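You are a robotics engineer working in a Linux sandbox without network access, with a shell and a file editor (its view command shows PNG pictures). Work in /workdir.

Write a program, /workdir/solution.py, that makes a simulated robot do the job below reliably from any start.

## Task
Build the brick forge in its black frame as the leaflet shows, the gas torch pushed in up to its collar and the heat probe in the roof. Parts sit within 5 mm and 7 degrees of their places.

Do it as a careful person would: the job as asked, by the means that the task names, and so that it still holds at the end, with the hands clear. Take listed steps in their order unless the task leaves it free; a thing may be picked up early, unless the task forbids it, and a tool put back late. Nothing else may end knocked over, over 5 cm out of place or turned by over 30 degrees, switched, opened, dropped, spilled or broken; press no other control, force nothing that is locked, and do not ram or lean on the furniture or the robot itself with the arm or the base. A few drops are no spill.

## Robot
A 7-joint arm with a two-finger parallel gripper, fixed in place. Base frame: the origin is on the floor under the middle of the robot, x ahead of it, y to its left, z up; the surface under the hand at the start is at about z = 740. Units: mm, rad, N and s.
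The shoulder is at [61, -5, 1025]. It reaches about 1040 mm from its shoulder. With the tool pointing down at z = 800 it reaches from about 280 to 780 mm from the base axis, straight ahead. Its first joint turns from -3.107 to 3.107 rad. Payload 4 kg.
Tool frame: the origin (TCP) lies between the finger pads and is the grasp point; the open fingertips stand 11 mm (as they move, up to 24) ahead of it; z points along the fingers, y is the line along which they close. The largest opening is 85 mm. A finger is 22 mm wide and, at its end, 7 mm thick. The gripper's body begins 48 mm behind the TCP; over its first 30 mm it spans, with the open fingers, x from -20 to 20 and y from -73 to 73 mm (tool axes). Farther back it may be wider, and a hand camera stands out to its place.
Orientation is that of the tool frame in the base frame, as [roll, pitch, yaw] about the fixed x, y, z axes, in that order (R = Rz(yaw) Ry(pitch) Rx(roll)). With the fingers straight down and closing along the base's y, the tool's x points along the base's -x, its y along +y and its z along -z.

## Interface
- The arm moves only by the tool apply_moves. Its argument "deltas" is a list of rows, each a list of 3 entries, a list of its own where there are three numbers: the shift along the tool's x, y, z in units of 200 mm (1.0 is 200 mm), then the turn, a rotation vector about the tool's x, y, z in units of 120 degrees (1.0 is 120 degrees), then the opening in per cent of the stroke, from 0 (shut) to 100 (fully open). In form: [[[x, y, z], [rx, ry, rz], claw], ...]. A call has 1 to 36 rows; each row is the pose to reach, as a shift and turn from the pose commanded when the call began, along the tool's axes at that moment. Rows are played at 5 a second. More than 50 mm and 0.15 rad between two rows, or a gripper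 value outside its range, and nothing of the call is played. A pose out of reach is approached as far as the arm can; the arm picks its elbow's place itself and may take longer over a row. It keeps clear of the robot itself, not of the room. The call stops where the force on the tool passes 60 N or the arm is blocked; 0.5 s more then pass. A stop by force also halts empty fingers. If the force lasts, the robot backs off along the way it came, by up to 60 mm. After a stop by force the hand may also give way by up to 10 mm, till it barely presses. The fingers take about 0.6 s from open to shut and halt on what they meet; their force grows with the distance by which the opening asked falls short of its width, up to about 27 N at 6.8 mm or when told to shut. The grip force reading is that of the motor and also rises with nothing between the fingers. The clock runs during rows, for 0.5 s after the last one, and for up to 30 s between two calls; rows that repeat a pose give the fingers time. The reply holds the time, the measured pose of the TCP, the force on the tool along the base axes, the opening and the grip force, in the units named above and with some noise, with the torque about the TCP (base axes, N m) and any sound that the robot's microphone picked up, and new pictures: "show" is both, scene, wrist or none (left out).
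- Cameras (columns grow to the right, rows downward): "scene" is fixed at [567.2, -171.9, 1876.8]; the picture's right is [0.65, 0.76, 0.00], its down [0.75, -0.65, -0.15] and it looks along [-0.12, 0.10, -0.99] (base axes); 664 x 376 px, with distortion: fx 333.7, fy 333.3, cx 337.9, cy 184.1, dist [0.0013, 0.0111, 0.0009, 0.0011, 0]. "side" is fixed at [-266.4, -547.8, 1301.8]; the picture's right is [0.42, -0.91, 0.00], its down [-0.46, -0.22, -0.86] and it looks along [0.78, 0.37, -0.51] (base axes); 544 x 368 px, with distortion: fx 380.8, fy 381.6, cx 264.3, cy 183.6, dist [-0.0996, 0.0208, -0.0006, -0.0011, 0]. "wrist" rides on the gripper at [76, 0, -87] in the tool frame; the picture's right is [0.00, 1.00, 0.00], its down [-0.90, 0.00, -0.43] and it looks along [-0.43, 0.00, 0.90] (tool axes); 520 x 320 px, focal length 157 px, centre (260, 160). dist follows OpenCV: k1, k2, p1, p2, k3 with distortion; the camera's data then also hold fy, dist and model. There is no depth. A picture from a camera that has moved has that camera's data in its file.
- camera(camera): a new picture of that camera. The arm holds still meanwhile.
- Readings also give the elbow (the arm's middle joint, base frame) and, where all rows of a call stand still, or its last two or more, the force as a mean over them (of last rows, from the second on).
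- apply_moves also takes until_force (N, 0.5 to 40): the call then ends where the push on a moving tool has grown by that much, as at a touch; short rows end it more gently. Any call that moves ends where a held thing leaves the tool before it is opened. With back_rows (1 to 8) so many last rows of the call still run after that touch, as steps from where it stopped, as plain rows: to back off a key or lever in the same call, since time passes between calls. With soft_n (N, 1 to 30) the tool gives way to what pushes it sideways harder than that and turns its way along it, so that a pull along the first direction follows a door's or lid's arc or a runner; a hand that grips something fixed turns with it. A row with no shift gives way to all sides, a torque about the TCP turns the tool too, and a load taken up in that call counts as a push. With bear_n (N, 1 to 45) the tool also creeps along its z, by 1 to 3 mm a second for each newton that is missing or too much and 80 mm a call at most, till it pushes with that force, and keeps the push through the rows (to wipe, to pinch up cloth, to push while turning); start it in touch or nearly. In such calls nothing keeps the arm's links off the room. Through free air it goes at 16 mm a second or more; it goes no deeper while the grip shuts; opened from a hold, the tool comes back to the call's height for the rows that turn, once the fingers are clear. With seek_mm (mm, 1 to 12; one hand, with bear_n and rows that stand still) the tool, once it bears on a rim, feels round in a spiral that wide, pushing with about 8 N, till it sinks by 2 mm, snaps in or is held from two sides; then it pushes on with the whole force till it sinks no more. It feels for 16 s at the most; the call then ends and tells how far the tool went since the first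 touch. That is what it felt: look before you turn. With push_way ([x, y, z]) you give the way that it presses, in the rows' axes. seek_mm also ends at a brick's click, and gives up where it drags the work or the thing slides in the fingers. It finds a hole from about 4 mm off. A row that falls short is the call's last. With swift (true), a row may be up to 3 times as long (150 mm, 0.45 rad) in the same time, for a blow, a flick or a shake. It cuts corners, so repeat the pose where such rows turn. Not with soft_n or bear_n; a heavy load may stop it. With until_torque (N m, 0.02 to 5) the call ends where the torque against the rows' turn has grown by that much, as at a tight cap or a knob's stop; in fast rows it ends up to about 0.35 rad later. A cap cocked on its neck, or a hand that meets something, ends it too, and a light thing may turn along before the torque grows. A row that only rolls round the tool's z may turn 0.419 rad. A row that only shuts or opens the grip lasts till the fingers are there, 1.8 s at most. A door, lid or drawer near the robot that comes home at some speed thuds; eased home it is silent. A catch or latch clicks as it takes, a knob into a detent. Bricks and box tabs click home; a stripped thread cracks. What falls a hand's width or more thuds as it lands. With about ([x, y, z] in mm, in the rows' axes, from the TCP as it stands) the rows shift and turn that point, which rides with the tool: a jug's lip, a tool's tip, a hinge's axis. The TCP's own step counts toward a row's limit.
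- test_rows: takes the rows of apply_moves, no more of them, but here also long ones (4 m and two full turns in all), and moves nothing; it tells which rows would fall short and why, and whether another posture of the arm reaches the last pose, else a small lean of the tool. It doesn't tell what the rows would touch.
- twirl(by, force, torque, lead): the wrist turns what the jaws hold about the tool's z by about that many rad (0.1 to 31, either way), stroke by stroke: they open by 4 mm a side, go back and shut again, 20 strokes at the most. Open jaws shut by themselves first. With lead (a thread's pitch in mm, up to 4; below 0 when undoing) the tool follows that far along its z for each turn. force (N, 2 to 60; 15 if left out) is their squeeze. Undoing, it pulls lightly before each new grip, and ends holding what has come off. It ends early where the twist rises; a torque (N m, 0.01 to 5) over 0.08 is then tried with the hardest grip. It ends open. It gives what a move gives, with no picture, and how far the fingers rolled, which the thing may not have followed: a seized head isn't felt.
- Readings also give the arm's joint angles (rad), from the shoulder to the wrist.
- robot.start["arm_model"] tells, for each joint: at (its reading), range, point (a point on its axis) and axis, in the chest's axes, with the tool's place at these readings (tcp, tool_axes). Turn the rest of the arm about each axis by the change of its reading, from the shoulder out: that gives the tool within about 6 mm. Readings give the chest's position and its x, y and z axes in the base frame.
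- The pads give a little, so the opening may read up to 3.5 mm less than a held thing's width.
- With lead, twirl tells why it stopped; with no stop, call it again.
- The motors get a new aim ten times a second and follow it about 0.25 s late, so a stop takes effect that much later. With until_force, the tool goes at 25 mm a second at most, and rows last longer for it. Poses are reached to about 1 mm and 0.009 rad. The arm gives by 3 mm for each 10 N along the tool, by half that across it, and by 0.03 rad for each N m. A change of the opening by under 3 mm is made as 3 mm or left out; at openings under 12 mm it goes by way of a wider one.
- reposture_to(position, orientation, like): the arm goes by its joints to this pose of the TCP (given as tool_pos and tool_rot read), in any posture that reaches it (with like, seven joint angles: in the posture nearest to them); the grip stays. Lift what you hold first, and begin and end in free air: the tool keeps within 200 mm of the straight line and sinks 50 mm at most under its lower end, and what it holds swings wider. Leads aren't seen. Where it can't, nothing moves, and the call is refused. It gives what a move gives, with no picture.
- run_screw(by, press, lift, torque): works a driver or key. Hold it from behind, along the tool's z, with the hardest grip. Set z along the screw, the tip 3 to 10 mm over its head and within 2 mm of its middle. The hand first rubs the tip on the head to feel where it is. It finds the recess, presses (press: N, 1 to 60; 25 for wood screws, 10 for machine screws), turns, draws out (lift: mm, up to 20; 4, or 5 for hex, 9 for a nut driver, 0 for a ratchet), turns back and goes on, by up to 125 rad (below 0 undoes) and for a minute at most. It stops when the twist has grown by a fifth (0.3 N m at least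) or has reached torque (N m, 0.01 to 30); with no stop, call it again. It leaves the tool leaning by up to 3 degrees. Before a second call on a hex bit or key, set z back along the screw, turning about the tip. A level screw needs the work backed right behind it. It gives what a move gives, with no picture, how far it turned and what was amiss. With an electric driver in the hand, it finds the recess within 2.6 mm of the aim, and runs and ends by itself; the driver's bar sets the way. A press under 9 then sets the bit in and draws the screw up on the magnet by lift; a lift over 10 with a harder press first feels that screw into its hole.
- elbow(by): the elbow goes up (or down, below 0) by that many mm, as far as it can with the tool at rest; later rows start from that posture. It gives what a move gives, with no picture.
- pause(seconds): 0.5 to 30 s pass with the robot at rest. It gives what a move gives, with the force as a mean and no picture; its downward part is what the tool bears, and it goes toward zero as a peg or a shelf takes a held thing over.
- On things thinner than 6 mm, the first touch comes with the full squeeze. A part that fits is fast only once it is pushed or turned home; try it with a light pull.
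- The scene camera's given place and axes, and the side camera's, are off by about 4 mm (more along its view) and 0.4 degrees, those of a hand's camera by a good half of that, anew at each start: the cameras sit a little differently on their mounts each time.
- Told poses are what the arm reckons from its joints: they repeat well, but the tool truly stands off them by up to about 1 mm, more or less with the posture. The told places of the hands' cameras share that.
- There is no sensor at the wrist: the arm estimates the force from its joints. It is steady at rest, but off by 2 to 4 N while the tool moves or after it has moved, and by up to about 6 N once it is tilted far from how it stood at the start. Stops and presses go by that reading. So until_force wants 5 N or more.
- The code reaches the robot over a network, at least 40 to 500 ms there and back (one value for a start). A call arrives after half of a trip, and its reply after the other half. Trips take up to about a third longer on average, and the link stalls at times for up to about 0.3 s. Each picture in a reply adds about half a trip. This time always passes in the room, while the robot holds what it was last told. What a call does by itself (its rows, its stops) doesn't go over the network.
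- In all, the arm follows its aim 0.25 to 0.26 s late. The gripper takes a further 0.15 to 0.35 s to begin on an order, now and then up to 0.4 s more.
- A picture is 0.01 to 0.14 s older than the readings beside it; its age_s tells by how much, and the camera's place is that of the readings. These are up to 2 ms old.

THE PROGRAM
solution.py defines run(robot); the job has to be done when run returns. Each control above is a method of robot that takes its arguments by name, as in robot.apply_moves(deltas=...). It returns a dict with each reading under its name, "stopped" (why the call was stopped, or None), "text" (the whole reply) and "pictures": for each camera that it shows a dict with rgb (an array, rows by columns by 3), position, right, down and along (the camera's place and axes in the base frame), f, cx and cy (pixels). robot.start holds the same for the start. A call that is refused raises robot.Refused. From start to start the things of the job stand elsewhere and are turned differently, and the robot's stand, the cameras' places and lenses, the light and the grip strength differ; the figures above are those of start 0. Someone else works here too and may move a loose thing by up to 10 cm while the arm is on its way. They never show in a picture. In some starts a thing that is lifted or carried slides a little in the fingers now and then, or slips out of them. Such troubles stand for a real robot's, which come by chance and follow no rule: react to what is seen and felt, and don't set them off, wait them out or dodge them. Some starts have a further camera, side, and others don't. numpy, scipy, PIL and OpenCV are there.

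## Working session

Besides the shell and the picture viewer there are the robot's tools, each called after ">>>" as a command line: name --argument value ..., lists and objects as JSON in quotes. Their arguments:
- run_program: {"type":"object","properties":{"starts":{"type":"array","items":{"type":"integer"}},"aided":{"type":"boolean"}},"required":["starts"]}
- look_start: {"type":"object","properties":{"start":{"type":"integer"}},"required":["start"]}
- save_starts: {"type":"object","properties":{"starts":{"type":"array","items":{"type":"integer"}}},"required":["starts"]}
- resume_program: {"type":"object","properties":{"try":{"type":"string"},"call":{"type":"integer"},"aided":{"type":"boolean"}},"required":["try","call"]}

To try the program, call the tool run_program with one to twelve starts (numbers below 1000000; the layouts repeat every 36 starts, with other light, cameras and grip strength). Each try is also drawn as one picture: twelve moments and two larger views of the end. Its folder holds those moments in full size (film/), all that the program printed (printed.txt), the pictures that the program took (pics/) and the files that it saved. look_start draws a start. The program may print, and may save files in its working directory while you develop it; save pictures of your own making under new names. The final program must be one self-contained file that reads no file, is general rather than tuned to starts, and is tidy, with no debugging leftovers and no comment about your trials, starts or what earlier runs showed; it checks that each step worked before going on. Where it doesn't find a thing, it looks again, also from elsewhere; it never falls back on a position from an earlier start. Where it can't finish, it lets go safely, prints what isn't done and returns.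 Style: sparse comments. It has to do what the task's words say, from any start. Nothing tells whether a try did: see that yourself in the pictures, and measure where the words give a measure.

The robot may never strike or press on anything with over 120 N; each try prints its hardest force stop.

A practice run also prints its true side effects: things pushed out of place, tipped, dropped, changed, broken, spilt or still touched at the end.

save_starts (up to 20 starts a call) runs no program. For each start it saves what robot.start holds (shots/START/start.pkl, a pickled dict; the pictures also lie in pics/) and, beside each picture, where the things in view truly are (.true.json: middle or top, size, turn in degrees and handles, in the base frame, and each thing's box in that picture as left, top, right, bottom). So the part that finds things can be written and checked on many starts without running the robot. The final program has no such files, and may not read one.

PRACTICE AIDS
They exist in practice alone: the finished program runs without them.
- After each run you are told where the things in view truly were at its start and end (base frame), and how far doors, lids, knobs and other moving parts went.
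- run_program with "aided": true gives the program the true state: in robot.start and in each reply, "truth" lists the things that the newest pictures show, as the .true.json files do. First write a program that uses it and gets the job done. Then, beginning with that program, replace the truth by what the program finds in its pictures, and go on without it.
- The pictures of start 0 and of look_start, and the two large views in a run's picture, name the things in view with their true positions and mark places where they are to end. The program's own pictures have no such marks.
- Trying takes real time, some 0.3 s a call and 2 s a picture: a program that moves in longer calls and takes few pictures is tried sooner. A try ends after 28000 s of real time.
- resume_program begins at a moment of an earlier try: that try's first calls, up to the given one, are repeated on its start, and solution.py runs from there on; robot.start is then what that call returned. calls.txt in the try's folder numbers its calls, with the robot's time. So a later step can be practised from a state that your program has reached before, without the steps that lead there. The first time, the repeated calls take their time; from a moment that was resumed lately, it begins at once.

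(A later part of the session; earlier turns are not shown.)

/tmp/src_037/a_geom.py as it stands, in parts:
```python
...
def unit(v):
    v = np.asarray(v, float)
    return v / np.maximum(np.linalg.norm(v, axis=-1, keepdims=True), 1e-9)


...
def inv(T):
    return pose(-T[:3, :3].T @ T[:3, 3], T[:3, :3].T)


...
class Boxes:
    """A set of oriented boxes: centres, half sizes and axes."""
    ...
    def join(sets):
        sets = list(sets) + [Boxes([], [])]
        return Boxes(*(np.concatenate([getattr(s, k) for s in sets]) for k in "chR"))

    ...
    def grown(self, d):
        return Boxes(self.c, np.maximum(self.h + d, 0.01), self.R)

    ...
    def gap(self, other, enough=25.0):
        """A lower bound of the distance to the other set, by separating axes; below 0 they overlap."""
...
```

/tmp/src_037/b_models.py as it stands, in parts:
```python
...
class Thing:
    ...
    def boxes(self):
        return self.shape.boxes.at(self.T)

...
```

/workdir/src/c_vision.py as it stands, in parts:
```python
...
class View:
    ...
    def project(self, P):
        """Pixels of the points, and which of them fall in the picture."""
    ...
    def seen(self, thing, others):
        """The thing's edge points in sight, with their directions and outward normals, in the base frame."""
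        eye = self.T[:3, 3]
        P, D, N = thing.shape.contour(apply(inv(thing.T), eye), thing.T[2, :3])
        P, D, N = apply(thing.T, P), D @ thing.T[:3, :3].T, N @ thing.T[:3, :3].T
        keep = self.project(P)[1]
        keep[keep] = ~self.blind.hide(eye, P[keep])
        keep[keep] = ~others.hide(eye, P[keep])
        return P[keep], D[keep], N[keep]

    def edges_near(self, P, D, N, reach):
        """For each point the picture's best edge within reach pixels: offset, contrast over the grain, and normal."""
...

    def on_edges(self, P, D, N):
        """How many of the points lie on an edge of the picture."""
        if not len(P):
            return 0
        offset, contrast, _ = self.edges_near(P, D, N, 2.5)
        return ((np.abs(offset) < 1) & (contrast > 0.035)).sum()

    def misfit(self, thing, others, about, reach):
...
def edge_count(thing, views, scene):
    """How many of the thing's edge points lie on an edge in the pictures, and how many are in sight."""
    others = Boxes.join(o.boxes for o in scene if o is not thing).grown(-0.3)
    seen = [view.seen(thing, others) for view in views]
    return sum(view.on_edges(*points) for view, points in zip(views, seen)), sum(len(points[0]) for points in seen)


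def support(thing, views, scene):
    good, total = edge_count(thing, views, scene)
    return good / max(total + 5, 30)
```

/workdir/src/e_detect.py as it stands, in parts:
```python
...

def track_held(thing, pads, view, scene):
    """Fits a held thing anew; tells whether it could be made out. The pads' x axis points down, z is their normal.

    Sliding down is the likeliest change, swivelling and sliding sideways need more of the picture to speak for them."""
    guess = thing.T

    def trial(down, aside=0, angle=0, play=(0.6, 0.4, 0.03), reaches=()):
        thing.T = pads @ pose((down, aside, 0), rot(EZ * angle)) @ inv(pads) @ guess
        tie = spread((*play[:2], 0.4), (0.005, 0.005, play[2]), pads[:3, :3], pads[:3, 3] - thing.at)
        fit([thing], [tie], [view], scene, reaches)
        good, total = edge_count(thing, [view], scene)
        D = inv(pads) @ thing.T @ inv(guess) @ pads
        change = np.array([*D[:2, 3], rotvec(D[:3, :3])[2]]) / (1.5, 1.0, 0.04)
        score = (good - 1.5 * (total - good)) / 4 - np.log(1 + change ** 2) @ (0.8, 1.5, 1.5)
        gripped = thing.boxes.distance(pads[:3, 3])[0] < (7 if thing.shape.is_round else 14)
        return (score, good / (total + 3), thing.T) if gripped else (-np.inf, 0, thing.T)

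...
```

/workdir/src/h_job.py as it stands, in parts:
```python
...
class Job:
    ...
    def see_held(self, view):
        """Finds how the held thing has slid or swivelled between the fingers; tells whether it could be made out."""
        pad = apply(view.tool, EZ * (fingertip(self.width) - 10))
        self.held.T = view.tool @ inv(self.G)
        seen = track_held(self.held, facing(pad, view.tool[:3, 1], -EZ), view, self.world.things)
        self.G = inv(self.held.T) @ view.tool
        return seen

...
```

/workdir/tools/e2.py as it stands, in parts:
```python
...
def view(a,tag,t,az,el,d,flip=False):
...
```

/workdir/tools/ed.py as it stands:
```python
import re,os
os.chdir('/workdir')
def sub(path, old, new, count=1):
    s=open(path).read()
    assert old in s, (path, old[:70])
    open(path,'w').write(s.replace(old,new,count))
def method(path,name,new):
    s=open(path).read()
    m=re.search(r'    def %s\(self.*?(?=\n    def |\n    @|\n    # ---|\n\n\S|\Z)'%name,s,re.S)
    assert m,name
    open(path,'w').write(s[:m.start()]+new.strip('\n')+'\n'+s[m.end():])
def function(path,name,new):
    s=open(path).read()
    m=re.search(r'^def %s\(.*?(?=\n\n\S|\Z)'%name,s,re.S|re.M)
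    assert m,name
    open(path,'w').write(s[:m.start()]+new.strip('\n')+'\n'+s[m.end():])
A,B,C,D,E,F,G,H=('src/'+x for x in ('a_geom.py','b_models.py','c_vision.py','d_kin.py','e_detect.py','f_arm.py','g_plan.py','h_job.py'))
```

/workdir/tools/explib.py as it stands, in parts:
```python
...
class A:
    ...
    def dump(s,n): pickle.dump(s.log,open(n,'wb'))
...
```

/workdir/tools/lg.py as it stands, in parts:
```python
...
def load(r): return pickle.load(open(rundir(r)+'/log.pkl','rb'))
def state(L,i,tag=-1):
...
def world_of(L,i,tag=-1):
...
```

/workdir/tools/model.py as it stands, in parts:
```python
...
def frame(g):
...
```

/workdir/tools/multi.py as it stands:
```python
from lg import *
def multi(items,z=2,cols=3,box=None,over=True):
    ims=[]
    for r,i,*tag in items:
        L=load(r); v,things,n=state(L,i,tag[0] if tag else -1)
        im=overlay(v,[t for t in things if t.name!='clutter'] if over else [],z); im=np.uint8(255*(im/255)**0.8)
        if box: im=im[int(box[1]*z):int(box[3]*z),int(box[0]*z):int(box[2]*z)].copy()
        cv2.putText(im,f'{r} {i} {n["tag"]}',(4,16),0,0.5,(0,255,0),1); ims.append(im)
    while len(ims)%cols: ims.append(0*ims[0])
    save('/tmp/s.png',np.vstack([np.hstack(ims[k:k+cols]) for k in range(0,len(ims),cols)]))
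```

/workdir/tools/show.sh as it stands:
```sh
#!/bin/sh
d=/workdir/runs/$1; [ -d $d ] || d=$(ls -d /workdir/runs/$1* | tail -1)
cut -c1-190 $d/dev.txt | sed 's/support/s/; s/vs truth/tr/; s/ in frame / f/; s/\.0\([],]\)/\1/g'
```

View /tmp/s.png

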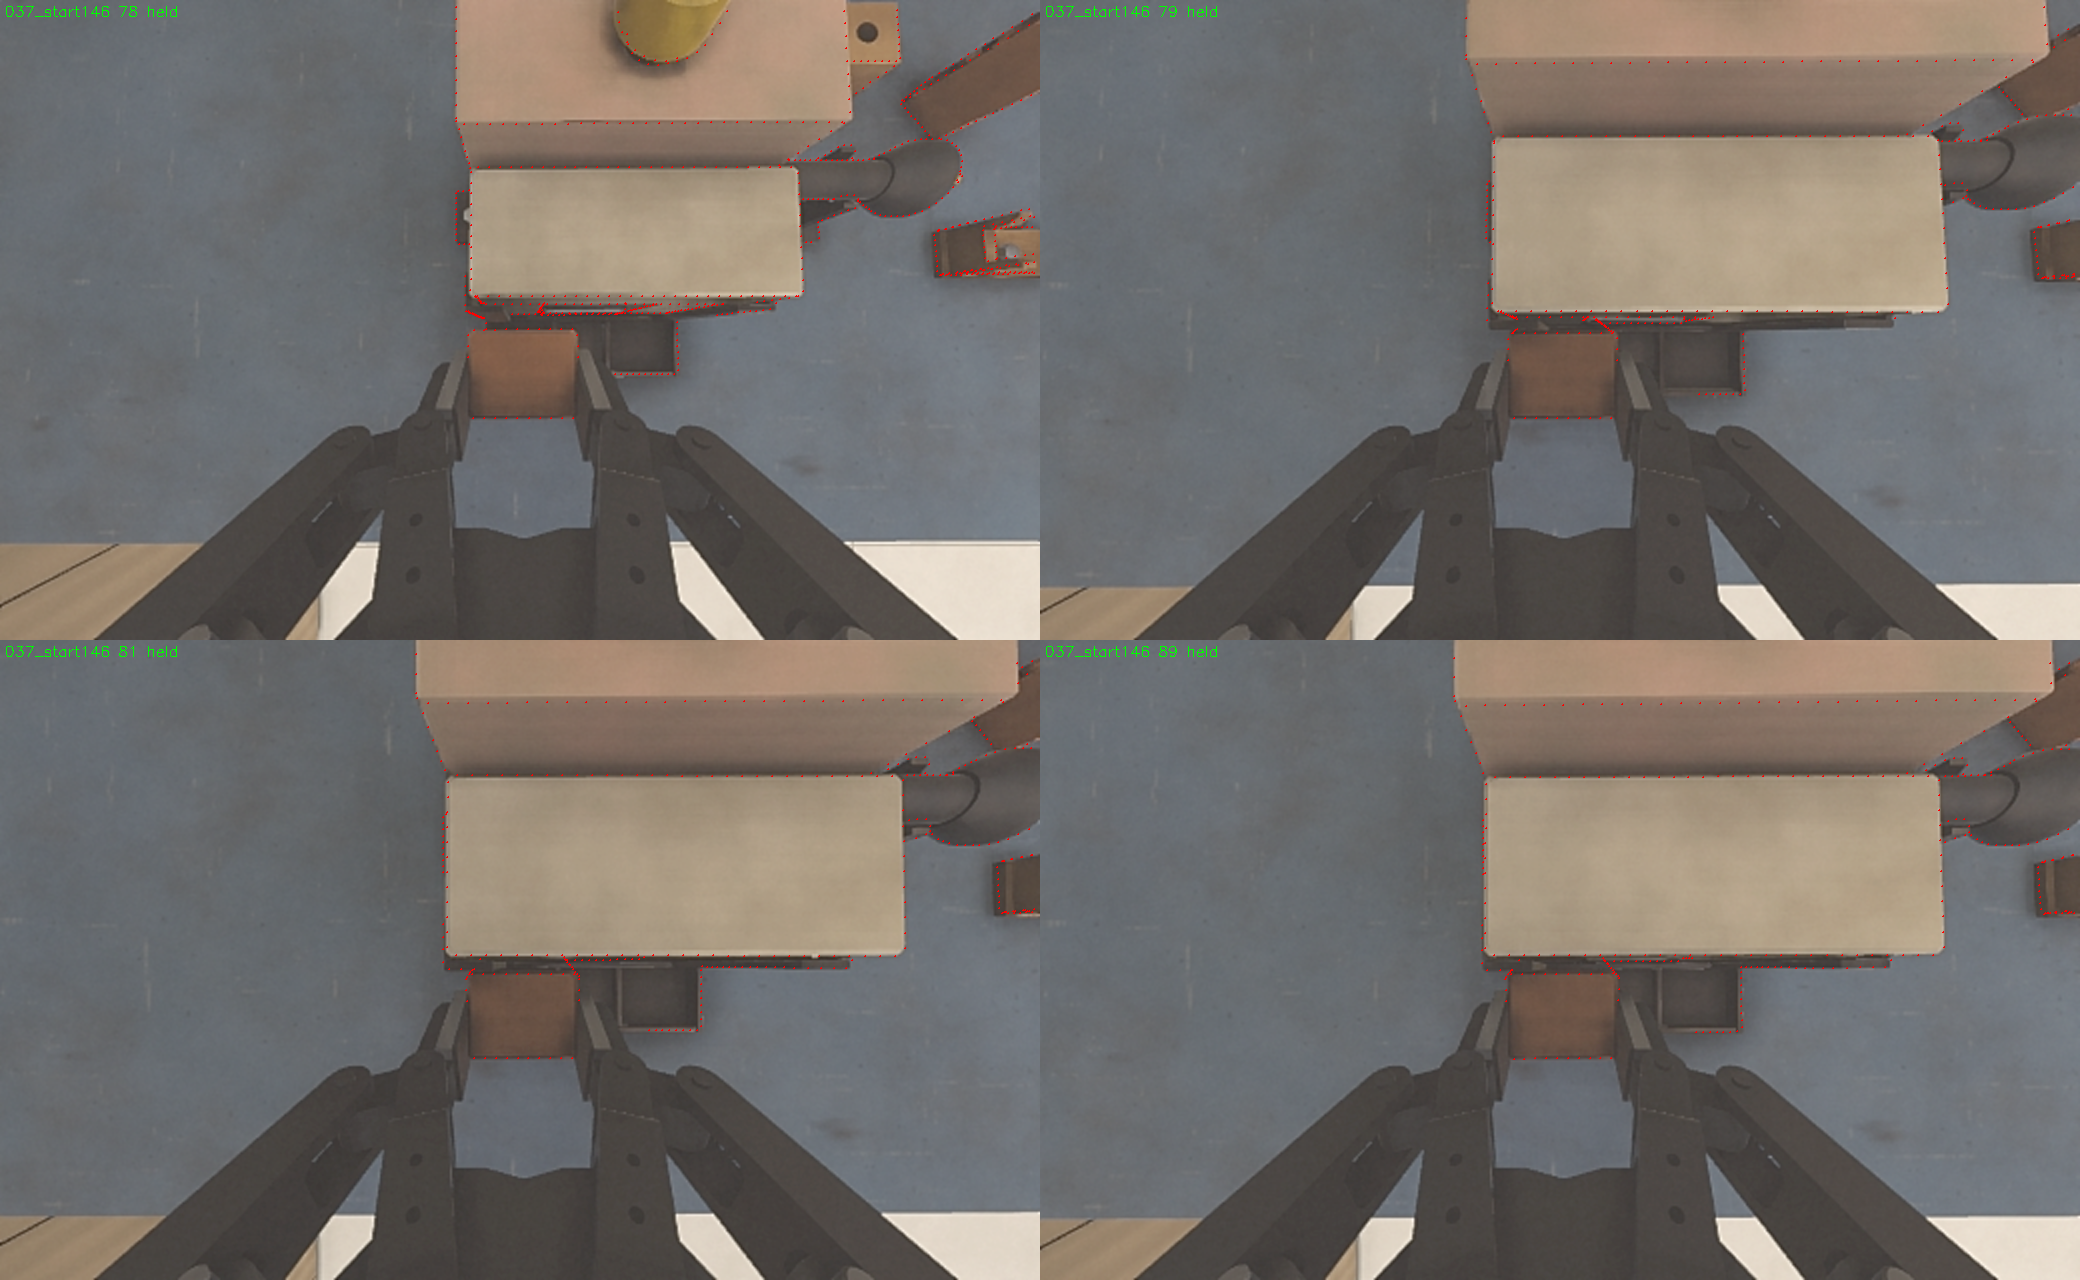

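```bash
cd /workdir/tools; grep -h "MOVE door brick -> .* door" ../runs/03[4-7]_*/dev.txt | awk '{print $13,$14,$15,$16,$17}' | sed 's/ z.*//' | sort | uniq -c | sort -rn | head -30; sed -n 95,127p ../src/a_geom.py; cat > hd3.py <<'E'
from lg import *
shapes=sys.argv[2].split(','); runs=[d for a in sys.argv[3:] for d in sorted(glob.glob(f'/workdir/runs/{a}*'))]
rows=[]
for d in runs:
    L=load(d); G=None
    for i,p in enumerate(L):
        tags=[n['tag'] for n in p['notes']]
        if 'held' not in tags: G=None; continue
        v,things,n=state(L,i,'pre-held'); t=things[n['held']]
        if not any(s in t.name for s in shapes): continue
        G=n['G'] if G is None else G
        c=np.array([x['centre'] for x in p['truth'] if t.name in x['name']]).reshape(-1,3)
        err=lambda at: np.linalg.norm(at-c,axis=1).min(initial=99)
        old=err(state(L,i,'held')[1][n['held']].at)
        w,_,held,_=world_of(L,i,'pre-held')
        j=Job.__new__(Job); j.held,j.G,j.width=held,G,n['width']; j.world=w
        seen=j.see_held(v); G=j.G
        rows.append((d[-12:],i,t.name,old,err(held.at),support(held,[v],w.things),seen))
pickle.dump(rows,open(sys.argv[1],'wb'))
E
cat > hd4.py <<'E'
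import pickle,numpy as np
R=pickle.load(open('/tmp/a.pkl','rb'))+pickle.load(open('/tmp/b.pkl','rb'))
for name in dict.fromkeys(r[2] for r in R):
    X=np.array([r[3:] for r in R if r[2]==name and r[3]<99],float)
    print(name.ljust(19),len(X),'old',np.percentile(X[:,0],[50,90,99]).round(2),(X[:,0]>2.7).sum(),'new',np.percentile(X[:,1],[50,90,99]).round(2),(X[:,1]>2.7).sum(),'unseen',(X[:,3]==0).sum())
print(*[f'{r[0]}#{r[1]} {r[2][:5]} {r[3]:.1f}>{r[4]:.1f} s{r[5]:.2f}{"" if r[6] else "!"}' for r in R if 3<max(r[3:5])<99],sep='\n')
E
(time python3 - /tmp/a.pkl door 037 035_start8 < hd3.py &  python3 - /tmp/b.pkl door 036_start11 036_start12 034_start6 < hd3.py; wait); python3 - < hd4.py
```

```text
     32 G [7.0,0.0,43.0]
     25 G [-7.0,0.0,43.0]
     10 G [-8.0,0.0,43.0]
      8 G [-7.0,0.0,35.0]
      4 G [7.0,0.0,35.0]
      3 G [-9.0,0.0,53.0]
      2 G [2.0,0.0,43.0]
      2 G [11.0,0.0,42.0]
      2 G [-9.0,0.0,49.0]
      2 G [-2.0,0.0,43.0]
      1 G [9.0,0.0,49.0]
      1 G [7.0,0.0,49.0]
      1 G [6.0,0.0,35.0]
      1 G [-5.0,0.0,44.0]
    """A set of oriented boxes: centres, half sizes and axes."""

    def __init__(self, c, h, R=None):
        self.c = np.asarray(c, float).reshape(-1, 3)
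        self.h = np.asarray(h, float).reshape(-1, 3)
        self.R = np.tile(np.eye(3), (len(self.c), 1, 1)) if R is None else np.asarray(R, float).reshape(-1, 3, 3)

    @staticmethod
    def spans(rows):
        s = np.asarray(rows, float).reshape(-1, 3, 2)
        return Boxes(s.mean(2), np.abs(s[..., 1] - s[..., 0]) / 2)

    @staticmethod
    def join(sets):
        sets = list(sets) + [Boxes([], [])]
        return Boxes(*(np.concatenate([getattr(s, k) for s in sets]) for k in "chR"))

    def at(self, T):
        return Boxes(apply(T, self.c), self.h, T[:3, :3] @ self.R)

    def along(self, poses):
        return Boxes.join(self.at(T) for T in poses)

    def grown(self, d):
        return Boxes(self.c, np.maximum(self.h + d, 0.01), self.R)

    def pick(self, keep):
        return Boxes(self.c[keep], self.h[keep], self.R[keep])

    def corners(self):
        signs = np.array(list(itertools.product((-1, 1), repeat=3)))
        return self.c[:, None] + (signs * self.h[:, None]) @ self.R.transpose(0, 2, 1)

door brick          267 old [0.92 1.96 6.14] 14 new [1.04 2.15 6.58] 20 unseen 6
037_start137#72 door  0.4>3.4 s0.91
037_start137#73 door  0.6>3.3 s0.89
037_start146#79 door  4.3>4.3 s0.75
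037_start146#81 door  8.5>1.9 s0.58
037_start146#83 door  4.2>4.1 s0.72
037_start146#84 door  3.5>0.6 s0.84
037_start146#85 door  4.0>7.4 s0.78
037_start146#87 door  3.3>3.5 s0.80
037_start146#89 door  7.7>7.9 s0.77
037_start146#91 door  6.0>7.7 s0.84
037_start149#80 door  6.1>6.1 s0.26!
037_start149#81 door  6.1>6.1 s0.25!
037_start149#82 door  5.7>5.7 s0.15!
036_start113#73 door  6.1>6.1 s0.28!
036_start113#74 door  5.5>5.5 s0.28!
036_start113#75 door  6.1>6.1 s0.20!
/034_start63#82 door  0.6>3.1 s0.89
/034_start63#84 door  2.3>3.2 s0.91
/034_start63#85 door  2.1>3.0 s0.88
real	0m54.055s
user	0m53.266s
sys	0m0.384s
```

```bash
cd /workdir/tools; python3 - <<'E'
from ed import *
sub(C,'''        keep = self.project(P)[1]
        keep[keep] = ~self.blind''','''        keep = self.project(P)[1] & (np.abs((unit(P - eye) * D).sum(1)) < 0.95)
        keep[keep] = ~self.blind''')
sub(C,'''"""The thing's edge points in sight, with their directions and outward normals, in the base frame."""''','''"""The thing's edge points in sight and not end on, with their directions and outward normals."""''')
E
(python3 - /tmp/a.pkl door 037 035_start8 < hd3.py &  python3 - /tmp/b.pkl door 036_start11 036_start12 034_start6 < hd3.py; wait); python3 - < hd4.py; ./show.sh 037_start149 | sed -n '/#79 /,/#93/p' | cut -c1-150 | head -20;  python3 - <<'E'
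from multi import *
multi([('037_start149',80,'held'),('037_start149',81,'held'),('036_start113',73,'held'),('037_start137',72,'held')],2,2,box=(130,80,390,280))
E
```

```text
door brick          267 old [0.92 1.96 6.14] 14 new [1.01 2.35 6.08] 24 unseen 6
037_start137#72 door  0.4>3.4 s0.91
037_start137#73 door  0.6>3.3 s0.89
037_start146#79 door  4.3>4.5 s0.77
037_start146#81 door  8.5>3.6 s0.79
037_start146#83 door  4.2>3.5 s0.77
037_start146#84 door  3.5>3.5 s0.88
037_start146#85 door  4.0>4.8 s0.80
037_start146#86 door  2.0>3.0 s0.84
037_start146#87 door  3.3>3.7 s0.88
037_start146#89 door  7.7>3.9 s0.80
037_start146#91 door  6.0>3.5 s0.81
037_start146#92 door  2.6>3.6 s0.74
037_start149#80 door  6.1>6.1 s0.26!
037_start149#81 door  6.1>6.1 s0.25!
037_start149#82 door  5.7>5.7 s0.15!
036_start113#73 door  6.1>6.1 s0.28!
036_start113#74 door  5.5>5.5 s0.28!
036_start113#75 door  6.1>6.1 s0.20!
/034_start63#82 door  0.6>3.1 s0.89
/034_start63#84 door  2.3>3.2 s0.91
/034_start63#85 door  2.1>3.0 s0.88
  #79 confirm door brick [594.4,168.4,781] moved [0.7,-0.5,0] s 0.90 colour 0.98 tr [-0.6,-0.6,-0] tilt 0
   t655 play 1 jaws 0/42.4  off [0.1,-0.2,0] [-3,-0,2] F [1,0,1]  
  #80 held door brick shift [0,0,0] turn [0,0,-0] s 0.29 tr [-5.6,-2.3,1.1] tilt 1 f[114.1,54.8,144.2]
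  #81 held door brick shift [0,-0,-0] turn [-0,-0,0] s 0.26 tr [0.3,6.1,-0.3] tilt 11 f[-104.1,40.8,84.7]
  #81 forge [-0.21,0.28,-0.04] -0.5
  #82 held door brick shift [0,0,0] turn [0,-0,-0] s 0.16 tr [0.7,-5.6,-0] tilt 11 f[-104,248.7,141.1]
   t698 play 4 jaws 0/42.1 [6] off [-0.2,0.2,12.6] [-0,-1,2] F [2,2,-2] stopped in row 4: the force on the tool changed by as much a 
MOVE door brick -> left door cost 1.0 width 40.0 open 66 G [-7,0,43] z [-0.12,-0.01,-0.99] real 1099
TROUBLE the door brick is not where it was
  NOT STAYING door brick [370,360,781] 0.36 0.79
STOCK True 2 ['leafl', 'probe', 'torch', 'clutt', 'clutt', 'clutt', 'clutt'] holes crown
MOVE door brick -> left door cost 1.0 width 40.0 open 66 G [-7,0,43] z [0.12,0,-0.99] real 1151
  #92 confirm door brick [368.7,373.5,781] moved [0.1,-0.1,0] s 0.92 colour 0.98 tr [-1.3,0.5,-0] tilt 0
  #93 held door brick shift [0,-0.2,-0.4] turn [1,1,-0] s 0.89 tr [-1.2,0.6,-0.4] tilt 0 f[-104.9,262.9,40.7]
```

View /tmp/s.png

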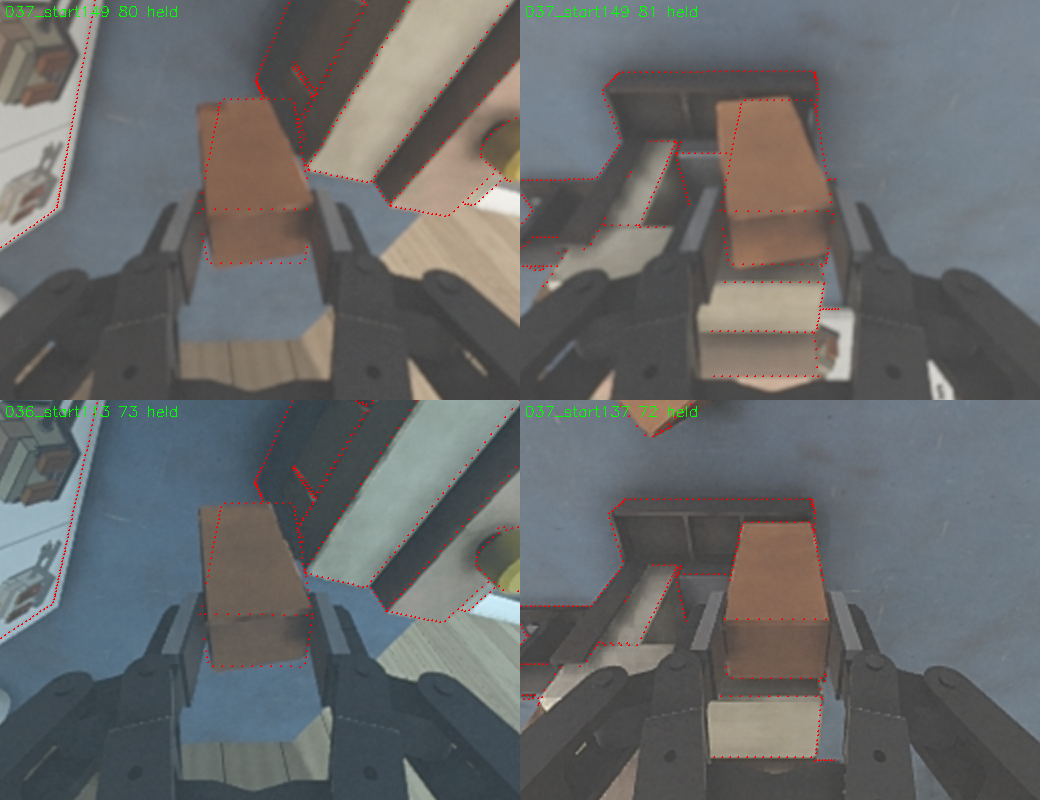

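```bash
cd /workdir/tools; cat > tt2.py <<'E'
from lg import *
import re
src=open('/workdir/src/e_detect.py').read()
f=re.search(r'^def track_held.*?(?=\n\n\S)',src,re.S|re.M).group(0).replace("        gripped =","        if reaches: print('  ',down,aside,angle,play,'->',(change*(1.5,1,0.04)).round(2),good,total,round(score,1))\n        gripped =")
exec(f)
for a in sys.argv[1:]:
    r,i=a.split('#'); L=load(r); i=int(i)
    w,v,held,n=world_of(L,i,'pre-held'); j=Job.__new__(Job); j.held,j.G,j.width=held,n['G'],n['width']; j.world=w
    g=Job.see_held.__globals__; g['track_held']=track_held
    print(a); j.see_held(v)
E
python3 - 037_start137#71 037_start137#72 034_start63#82 037_start146#79 < tt2.py | cut -c1-120 | head -60
```

```text
037_start137#71
   0 0 0 (0.6, 0.4, 0.03) -> [-0.04 -0.16  0.  ] 55 60 11.8
   -1 0 0 (0.6, 0.4, 0.03) -> [-0.56  0.02  0.  ] 55 60 11.8
   0 0 0 (3, 3, 0.1) -> [ 0.68 -2.15  0.03] 51 62 5.3
   0 -6.0 0 (1, 2, 0.03) -> [ 0.06 -3.    0.03] 52 60 5.9
037_start137#72
   0 0 0 (0.6, 0.4, 0.03) -> [ 0.18 -0.06  0.01] 60 61 14.5
   1 0 0 (0.6, 0.4, 0.03) -> [ 0.49 -0.27  0.01] 61 61 15.0
   0 0 0 (3, 3, 0.1) -> [ 0.6  -0.48  0.01] 61 61 14.7
   0 -6.0 0 (1, 2, 0.03) -> [-0.23 -3.34  0.01] 32 60 -6.4
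034_start63#82
   0 0 0 (0.6, 0.4, 0.03) -> [0.15 0.14 0.01] 46 58 6.9
   1 0 0 (0.6, 0.4, 0.03) -> [ 0.5  -0.04  0.01] 46 58 6.8
   0 0 0 (3, 3, 0.1) -> [ 1.68 -2.95  0.06] 56 58 7.5
   0 -6.0 0 (1, 2, 0.03) -> [ 0.9  -3.51  0.01] 34 58 -4.8
037_start146#79
   0 0 0 (0.6, 0.4, 0.03) -> [0.1 0.1 0. ] 17 26 0.9
   1 0 0 (0.6, 0.4, 0.03) -> [ 0.96 -0.02  0.  ] 17 26 0.6
   1 0 0 (3, 3, 0.1) -> [ 2.49 -0.01  0.12] 23 24 0.9
   0 6.0 0 (1, 2, 0.03) -> [-0.01  5.04  0.  ] 7 18 -7.3
```

```bash
cd /workdir/tools; cat > hd5.py <<'E'
from lg import *
import re
src=open('/workdir/src/e_detect.py').read()
base=re.search(r'^def track_held.*?(?=\n\n\S)',src,re.S|re.M).group(0)
def soft_count(thing,view,scene,a,b):
    others = Boxes.join(o.boxes for o in scene if o is not thing).grown(-0.3)
    P,D,N=view.seen(thing,others)
    if not len(P): return 0
    o,c,_=view.edges_near(P,D,N,2.5)
    return (np.clip((b-np.abs(o))/(b-a),0,1)*(c>0.035)).sum()
old="score = (good - 1.5 * (total - good)) / 4 - np.log(1 + change ** 2) @ (0.8, 1.5, 1.5)"
assert old in base
def variant(a,b,w,pen):
    s=base.replace(old,f"soft=soft_count(thing,view,scene,{a},{b}); score = (soft - 1.5 * (total - soft)) / 4 - np.log(1 + change ** 2) @ {w}"+(f" - {pen}*max(0,-2-thing.boxes.gap(Boxes.join(t.boxes for t in scene if t is not thing)))" if pen else ""))
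    d=dict(globals()); exec(s,d); return d['track_held']
V=[variant(*v) for v in eval(sys.argv[2])]
shapes=sys.argv[3].split(','); runs=[d for a in sys.argv[4:] for d in sorted(glob.glob(f'/workdir/runs/{a}*'))]
rows=[]; g=Job.see_held.__globals__
for d in runs:
    L=load(d); Gs=None
    for i,p in enumerate(L):
        tags=[n['tag'] for n in p['notes']]
        if 'held' not in tags: Gs=None; continue
        w,v,t,n=world_of(L,i,'pre-held')
        if not any(s in t.name for s in shapes): continue
        Gs=Gs or [n['G']]*len(V)
        c=np.array([x['centre'] for x in p['truth'] if t.name in x['name']]).reshape(-1,3)
        err=lambda at: np.linalg.norm(at-c,axis=1).min(initial=99)
        row=[d[-12:],i,t.name,err(state(L,i,'held')[1][n['held']].at)]
        for k,f in enumerate(V):
            g['track_held']=f
            j=Job.__new__(Job); j.held,j.G,j.width=t,Gs[k],n['width']; j.world=w
            seen=j.see_held(v); Gs[k]=j.G; row.append(err(t.at))
        rows.append(row)
pickle.dump(rows,open(sys.argv[1],'wb'))
E
cat > hd6.py <<'E'
import pickle,numpy as np
R=pickle.load(open('/tmp/a.pkl','rb'))+pickle.load(open('/tmp/b.pkl','rb'))
for name in dict.fromkeys(r[2] for r in R):
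    X=np.array([r[3:] for r in R if r[2]==name and r[3]<99],float)
    print(name.ljust(19),len(X),*[f'| {x.mean():.2f} {np.percentile(x,90):.2f} n{(x>2.7).sum()}' for x in X.T])
print(*[f'{r[0]}#{r[1]} {r[2][:5]} '+' '.join(f'{x:.1f}' for x in r[3:]) for r in R if 3<max(r[3:])<99][:45],sep='\n')
E
V='[(0.5,1.8,(0.8,1.5,1.5),0),(0.8,2.2,(0.8,1.5,1.5),0),(0.5,1.8,(0.8,2.5,2.5),0),(0.8,2.2,(0.8,2.5,2.5),1)]'
(time python3 - /tmp/a.pkl "$V" door 037 035_start8 < hd5.py &  python3 - /tmp/b.pkl "$V" door 036_start11 036_start12 034_start6 < hd5.py; wait); python3 - < hd6.py
```

```text
door brick          267 | 1.23 1.96 n14 | 1.27 2.02 n18 | 1.15 1.95 n11 | 1.11 1.71 n9 | 1.06 1.67 n6
037_start137#72 door  0.4 0.3 3.4 0.3 0.3
037_start137#73 door  0.6 0.6 3.3 0.6 0.6
037_start146#79 door  4.3 4.5 1.0 1.0 1.0
037_start146#81 door  8.5 4.1 3.6 0.7 0.7
037_start146#83 door  4.2 3.7 1.6 0.6 0.5
037_start146#84 door  3.5 4.0 1.6 1.1 1.0
037_start146#85 door  4.0 3.8 2.0 0.8 0.7
037_start146#87 door  3.3 3.7 3.7 3.8 1.4
037_start146#89 door  7.7 3.9 2.0 3.6 1.1
037_start146#91 door  6.0 3.4 1.1 0.4 1.7
037_start146#92 door  2.6 3.5 1.4 0.6 0.9
037_start149#80 door  6.1 6.1 6.1 6.1 6.1
037_start149#81 door  6.1 6.1 6.1 6.1 6.1
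037_start149#82 door  5.7 5.7 5.7 5.7 5.7
036_start110#95 door  0.5 3.9 1.1 0.5 1.1
036_start113#73 door  6.1 6.1 6.1 6.1 6.1
036_start113#74 door  5.5 5.5 5.5 5.5 5.5
036_start113#75 door  6.1 6.1 6.1 6.1 6.1
real	2m38.141s
user	2m36.358s
sys	0m0.500s
```

```bash
cd /workdir/tools; V='[(0.8,2.2,(0.8,2.5,2.5),1)]'
(time python3 - /tmp/a.pkl "$V" 'brick,slab,torch,probe' 037 035_start8 035_start71 035_start93 035_start96  < hd5.py &  python3 - /tmp/b.pkl "$V" 'brick,slab,torch,probe' 036_start11 036_start12 034_start6 034_start39 034_start71 < hd5.py; wait); python3 - < hd6.py
```

```text
Still running in the background as job /tmp/bash_jobs.1000/1324e08863cc (pid 11220).
```

```bash
cat /tmp/bash_jobs.1000/1324e08863cc/stdout /tmp/bash_jobs.1000/1324e08863cc/stderr
```

```text
wall brick          296 | 1.25 2.29 n19 | 1.17 2.10 n7
hearth slab         142 | 1.93 2.30 n7 | 1.91 2.34 n6
back brick          162 | 0.97 1.48 n1 | 1.00 1.58 n2
roof brick          282 | 0.92 1.45 n1 | 0.98 1.64 n1
drilled roof brick  143 | 0.92 1.28 n2 | 0.88 1.28 n2
gas torch           201 | 2.55 2.11 n11 | 1.32 1.80 n1
heat probe          305 | 1.10 1.77 n2 | 0.95 1.46 n0
door brick          317 | 1.28 2.19 n17 | 1.10 1.78 n6
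037_start131#40 wall  3.1 1.5
037_start140#54 gas t 3.1 2.0
037_start143#28 back  2.2 3.5
037_start146#79 door  4.3 1.0
037_start146#81 door  8.5 0.7
037_start146#83 door  4.2 0.5
037_start146#84 door  3.5 1.0
037_start146#85 door  4.0 0.7
037_start146#87 door  3.3 1.4
037_start146#89 door  7.7 1.1
037_start146#91 door  6.0 1.7
037_start149#80 door  6.1 6.1
037_start149#81 door  6.1 6.1
037_start149#82 door  5.7 5.7
037_start152#9 heart 3.2 3.2
037_start152#18 wall  3.1 1.1
037_start155#51 gas t 8.0 0.6
037_start155#52 gas t 22.6 1.2
037_start155#53 gas t 25.7 0.9
037_start155#54 gas t 27.0 1.4
037_start155#55 gas t 45.8 0.4
037_start155#56 gas t 47.7 1.1
037_start155#57 gas t 53.9 1.2
037_start155#58 gas t 56.3 1.4
037_start158#19 wall  5.0 4.2
037_start158#20 wall  3.9 4.6
037_start161#65 heat  3.1 1.5
/035_start86#20 wall  3.2 3.2
/035_start71#20 heart 3.3 3.3
/035_start71#23 heart 3.2 3.3
/035_start96#168 door  3.4 2.2
/035_start96#169 door  3.1 1.9
036_start110#58 roof  3.0 2.2
036_start113#73 door  6.1 6.1
036_start113#74 door  5.5 5.5
036_start113#75 door  6.1 6.1
036_start116#67 drill 5.0 5.0
036_start116#68 drill 5.3 5.1
036_start128#13 heart 81.8 81.8
/034_start64#26 wall  2.7 3.6
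/034_start64#66 gas t 1.2 35.1
/034_start65#15 wall  3.5 0.3
/034_start65#16 wall  4.2 1.3
/034_start65#17 wall  3.4 0.7
/034_start65#86 roof  1.2 3.3

real	14m54.224s
user	14m45.230s
sys	0m0.983s
```

```bash
cd /workdir/tools; python3 - <<'E'
from ed import *
sub(C,'''    def on_edges(self, P, D, N):
        """How many of the points lie on an edge of the picture."""
        if not len(P):
            return 0
        offset, contrast, _ = self.edges_near(P, D, N, 2.5)
        return ((np.abs(offset) < 1) & (contrast > 0.035)).sum()
''','''    def misses(self, P, D, N):
        """By how many pixels each of the points misses an edge of the picture."""
        if not len(P):
            return np.zeros(0)
        offset, contrast, _ = self.edges_near(P, D, N, 2.5)
        return np.where(contrast > 0.035, np.abs(offset), np.inf)

    def on_edges(self, P, D, N):
        return (self.misses(P, D, N) < 1).sum()
''')
sub(E,'''    guess = thing.T

    def trial''','''    guess, solid = thing.T, Boxes.join(t.boxes for t in scene if t is not thing).grown(-0.3)

    def trial''')
sub(E,'''        good, total = edge_count(thing, [view], scene)
        D = inv(pads)''','''        misses = view.misses(*view.seen(thing, solid))
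        D = inv(pads)''')
sub(E,'''        score = (good - 1.5 * (total - good)) / 4 - np.log(1 + change ** 2) @ (0.8, 1.5, 1.5)
''','''        score = np.interp(misses, (0.8, 2.2), (0.25, -0.375)).sum() - np.log(1 + change ** 2) @ (0.8, 2.5, 2.5)
        score += min(0, thing.boxes.gap(solid) + 1.7)
''')
sub(E,'(score, good / (total + 3), thing.T)','(score, (misses < 1).sum() / (len(misses) + 3), thing.T)')
E
sed -i 's/,good,total,round(score,1))/,(misses<1).sum(),len(misses),round(thing.boxes.gap(solid),1),round(score,1))/' tt2.py
./show.sh 034_start64 | sed -n '/#64 held/,/#67/p' | cut -c1-150; python3 - 034_start64#66 < tt2.py | cut -c1-120 | head -40; python3 - <<'E'
from multi import *
multi([('034_start64',65,'held'),('034_start64',66,'held')],1.5,2)
E
```

```text
  #64 held gas torch shift [-0.7,-0.2,1.7] turn [2,-27,-2] s 0.82 tr [0,0.8,2.6] tilt 3 f[0.3,-146.9,60.3]
  #64 ERROR gas torch mean [-0.2,-25.4,2.3] max [0.7,25.4,4] tr [0,0.8,2.6] tilt 3
  #65 held gas torch shift [0.7,-0,-0.8] turn [-1,0,2] s 0.87 tr [0.6,0.5,1.4] tilt 4 f[1,-159.3,82]
  #65 forge [-0.18,-0.27,0.04] 1.4
  #66 held gas torch shift [-0.1,-0.2,0.1] turn [-0,6,1] s 0.81 tr [0.8,0.3,0.8] tilt 1 f[0.2,-120.1,58.4]
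  #66 ERROR gas torch mean [-0.4,1.4,0.4] max [0.6,1.4,1.6] tr [0.8,0.3,0.8] tilt 1
  #67 ERROR gas torch mean [0,1.2,-0.1] max [0.7,1.2,0.3] tr [1.3,0.2,0.4] tilt 1
034_start64#66
   0 0 0 (0.6, 0.4, 0.03) -> [-0.04 -0.05 -0.01] 27 29 -30.3 -22.2
   1 0 0 (0.6, 0.4, 0.03) -> [ 0.94 -0.01 -0.01] 28 32 -30.3 -22.4
   1 0 0 (3, 3, 0.1) -> [-0.75  0.1  -0.03] 27 29 -30.7 -23.9
   0 -36.0 0 (1, 2, 0.03) -> [-4.100e-01 -3.559e+01 -1.000e-02] 26 38 0.6 -14.6
   0 0 0 (6, 6, 0.2) -> [-2.97 -0.38 -0.01] 27 30 -30.0 -23.3
   9 0 0 (6, 6, 0.2) -> [ 0.66  0.55 -0.06] 27 29 -31.2 -26.8
   18 0 0 (6, 6, 0.2) -> [ 4.63  1.39 -0.09] 27 32 -31.0 -31.8
   0 9 0 (6, 6, 0.2) -> [ 0.94  8.89 -0.08] 21 24 -23.2 -32.2
   0 -9 0 (6, 6, 0.2) -> [ 1.76 -7.12 -0.15] 22 32 -24.2 -35.5
   0 24 0 (6, 6, 0.2) -> [ 2.01 23.88 -0.08] 21 24 -19.8 -34.0
   0 -24 0 (6, 6, 0.2) -> [ -1.56 -18.97  -0.07] 17 31 -13.0 -29.9
   0 0 0.15 (6, 6, 0.2) -> [-2.82 -0.57  0.01] 30 31 -29.7 -22.7
   9 0 0.15 (6, 6, 0.2) -> [ 1.43 -5.96 -0.02] 30 34 -24.6 -26.7
   18 0 0.15 (6, 6, 0.2) -> [ 8.72 -5.58 -0.13] 28 39 -25.6 -36.7
   0 9 0.15 (6, 6, 0.2) -> [-0.25  8.45 -0.05] 21 24 -23.2 -30.0
   0 -9 0.15 (6, 6, 0.2) -> [-3.95 -6.64  0.01] 25 35 -23.6 -28.9
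   0 24 0.15 (6, 6, 0.2) -> [ 2.4  25.47 -0.04] 18 24 -21.1 -34.4
   0 -24 0.15 (6, 6, 0.2) -> [ -4.31 -24.18   0.04] 15 32 -7.4 -26.1
   0 0 -0.15 (6, 6, 0.2) -> [-2.2  -0.   -0.03] 25 28 -30.6 -25.3
   9 0 -0.15 (6, 6, 0.2) -> [ 2.65  1.31 -0.1 ] 27 32 -31.2 -31.8
   18 0 -0.15 (6, 6, 0.2) -> [ 5.86  2.1  -0.14] 28 32 -31.2 -36.2
   0 9 -0.15 (6, 6, 0.2) -> [ 1.4   8.79 -0.1 ] 21 24 -23.7 -33.8
   0 -9 -0.15 (6, 6, 0.2) -> [-2.22 -6.62 -0.03] 28 33 -24.0 -28.3
   0 24 -0.15 (6, 6, 0.2) -> [ 1.59 23.66 -0.09] 20 23 -19.6 -34.1
   0 -24 -0.15 (6, 6, 0.2) -> [  0.95 -19.63  -0.19] 16 29 -12.7 -33.3
   0 0 0.35 (6, 6, 0.2) -> [-3.68 -6.38  0.03] 27 35 -24.1 -29.8
   9 0 0.35 (6, 6, 0.2) -> [ 0.97 -5.75  0.01] 28 39 -24.5 -27.4
   18 0 0.35 (6, 6, 0.2) -> [ 6.69 -4.72  0.03] 31 41 -25.8 -30.0
   0 9 0.35 (6, 6, 0.2) -> [-0.9   6.96 -0.01] 21 25 -24.1 -28.5
   0 -9 0.35 (6, 6, 0.2) -> [ -5.85 -12.01   0.08] 20 49 -19.2 -39.2
   0 24 0.35 (6, 6, 0.2) -> [-3.7  28.57  0.2 ] 21 28 -25.9 -47.2
   0 -24 0.35 (6, 6, 0.2) -> [ -6.06 -24.83   0.14] 13 33 -7.9 -32.4
   0 0 -0.35 (6, 6, 0.2) -> [-1.16  0.54 -0.07] 24 27 -31.4 -28.1
   9 0 -0.35 (6, 6, 0.2) -> [ 3.13  1.72 -0.13] 26 30 -31.3 -34.4
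   18 0 -0.35 (6, 6, 0.2) -> [12.17  7.17 -0.27] 22 34 -28.7 -45.3
   0 9 -0.35 (6, 6, 0.2) -> [-1.8   0.34 -0.06] 24 27 -31.2 -27.0
   0 -9 -0.35 (6, 6, 0.2) -> [-0.76 -6.7  -0.08] 29 33 -24.3 -29.8
   0 24 -0.35 (6, 6, 0.2) -> [-4.660e+00  2.219e+01 -1.000e-02] 17 23 -17.6 -29.7
   0 -24 -0.35 (6, 6, 0.2) -> [  4.56 -19.83  -0.34] 21 31 -11.9 -34.8
```

View /tmp/s.png

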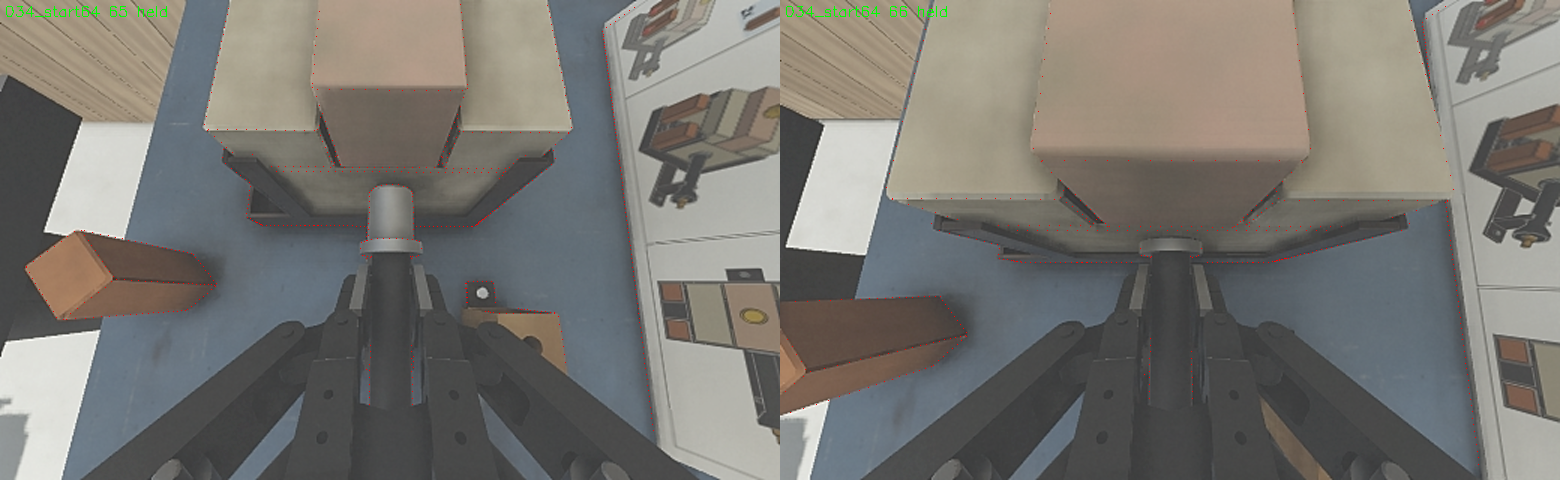

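```bash
cd /workdir/tools; python3 - <<'E'
from ed import *
sub(E,'''        score += min(0, thing.boxes.gap(solid) + 1.7)
''','''        score += 0 if thing.shape.is_round else np.clip(thing.boxes.gap(solid) + 1.7, -6, 0)
''')
sub(E,'''    Sliding down is the likeliest change, swivelling and sliding sideways need more of the picture to speak for them."""''','''    Sliding down is the likeliest change. Swivelling, sliding sideways and a brick's reaching into something else
    need more of the picture to speak for them."""''')
E
sed -n '/^def track_held/,/^def strange/p' ../src/e_detect.py; (python3 - /tmp/a.pkl torch,probe 034_start64 037_start155 037_start140 037_start152 034_start69 034_start39 < hd3.py &  python3 - /tmp/b.pkl door,wall 037_start146 037_start158 034_start65 < hd3.py; wait); python3 - < hd4.py; cd ..; ./build.sh; awk 'length>120' src/*.py
```

```text
def track_held(thing, pads, view, scene):
    """Fits a held thing anew; tells whether it could be made out. The pads' x axis points down, z is their normal.

    Sliding down is the likeliest change. Swivelling, sliding sideways and a brick's reaching into something else
    need more of the picture to speak for them."""
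    guess, solid = thing.T, Boxes.join(t.boxes for t in scene if t is not thing).grown(-0.3)

    def trial(down, aside=0, angle=0, play=(0.6, 0.4, 0.03), reaches=()):
        thing.T = pads @ pose((down, aside, 0), rot(EZ * angle)) @ inv(pads) @ guess
        tie = spread((*play[:2], 0.4), (0.005, 0.005, play[2]), pads[:3, :3], pads[:3, 3] - thing.at)
        fit([thing], [tie], [view], scene, reaches)
        misses = view.misses(*view.seen(thing, solid))
        D = inv(pads) @ thing.T @ inv(guess) @ pads
        change = np.array([*D[:2, 3], rotvec(D[:3, :3])[2]]) / (1.5, 1.0, 0.04)
        score = np.interp(misses, (0.8, 2.2), (0.25, -0.375)).sum() - np.log(1 + change ** 2) @ (0.8, 2.5, 2.5)
        score += 0 if thing.shape.is_round else np.clip(thing.boxes.gap(solid) + 1.7, -6, 0)
        gripped = thing.boxes.distance(pads[:3, 3])[0] < (7 if thing.shape.is_round else 14)
        return (score, (misses < 1).sum() / (len(misses) + 3), thing.T) if gripped else (-np.inf, 0, thing.T)

    slides = sorted(range(-3, 20), key=lambda down: -trial(down)[0])[:2]
    tries = [trial(down, reaches=(3, 2, 1.5, 1.5)) for down in {0, *slides}]
    tries += [trial(slides[0], play=(3, 3, 0.1), reaches=(6, 4, 2, 1.5))]
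    half = np.abs(thing.shape.boxes.corners() @ guess[:3, :3].T @ pads[:3, 1]).max()
    sideways = max(np.outer(np.arange(6, half + 9, 1.5), (1, -1)).ravel(), key=lambda aside: trial(0, aside)[0])
    tries += [trial(0, sideways, play=(1, 2, 0.03), reaches=(3, 2, 1.5, 1.5))]
    offsets = ((0, 0), (9, 0), (18, 0), (0, 9), (0, -9), (0, 24), (0, -24))
    for angle, offset in itertools.product((0, 0.15, -0.15, 0.35, -0.35), offsets):
        if max(tries, key=lambda t: t[0])[1] < 0.75:
            tries.append(trial(*offset, angle, (6, 6, 0.2), (12, 8, 5, 3, 2, 1.5)))
    _, share, thing.T = max(tries, key=lambda t: t[0])
    seen = share > 0.5 and share / 2 + agreement(thing, [view], scene, 3) > (0.75 if thing.shape.is_round else 0.9)
    thing.T = thing.T if seen else guess
    return seen


def strange_spots(view, about, world):
gas torch           37 old [ 1.45 34.55 55.48] 10 new [1.21 1.55 2.21] 0 unseen 2
heat probe          148 old [1.16 1.8  2.25] 0 new [1.   1.46 1.93] 0 unseen 0
wall brick          24 old [1.07 3.77 4.79] 5 new [0.78 1.46 4.53] 2 unseen 0
door brick          46 old [1.15 4.06 8.16] 8 new [0.98 1.7  2.2 ] 0 unseen 0
037_start155#51 gas t 8.0>0.6 s0.71
037_start155#52 gas t 22.6>1.2 s0.78
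037_start155#53 gas t 25.7>0.9 s0.71
037_start155#54 gas t 27.0>1.4 s0.76
037_start155#55 gas t 45.8>0.4 s0.71
037_start155#56 gas t 47.7>1.1 s0.74
037_start155#57 gas t 53.9>1.2 s0.64
037_start155#58 gas t 56.3>1.2 s0.79
037_start140#54 gas t 3.1>2.0 s0.81
037_start146#79 door  4.3>1.0 s0.55
037_start146#81 door  8.5>0.7 s0.48
037_start146#83 door  4.2>0.5 s0.55
037_start146#84 door  3.5>1.0 s0.84
037_start146#85 door  4.0>0.7 s0.55
037_start146#87 door  3.3>1.4 s0.55
037_start146#89 door  7.7>1.1 s0.48
037_start146#91 door  6.0>1.7 s0.55
037_start158#19 wall  5.0>4.2 s0.72
037_start158#20 wall  3.9>4.6 s0.79
/034_start65#15 wall  3.5>0.3 s0.88
/034_start65#16 wall  4.2>1.3 s0.84
/034_start65#17 wall  3.4>0.7 s0.81
```

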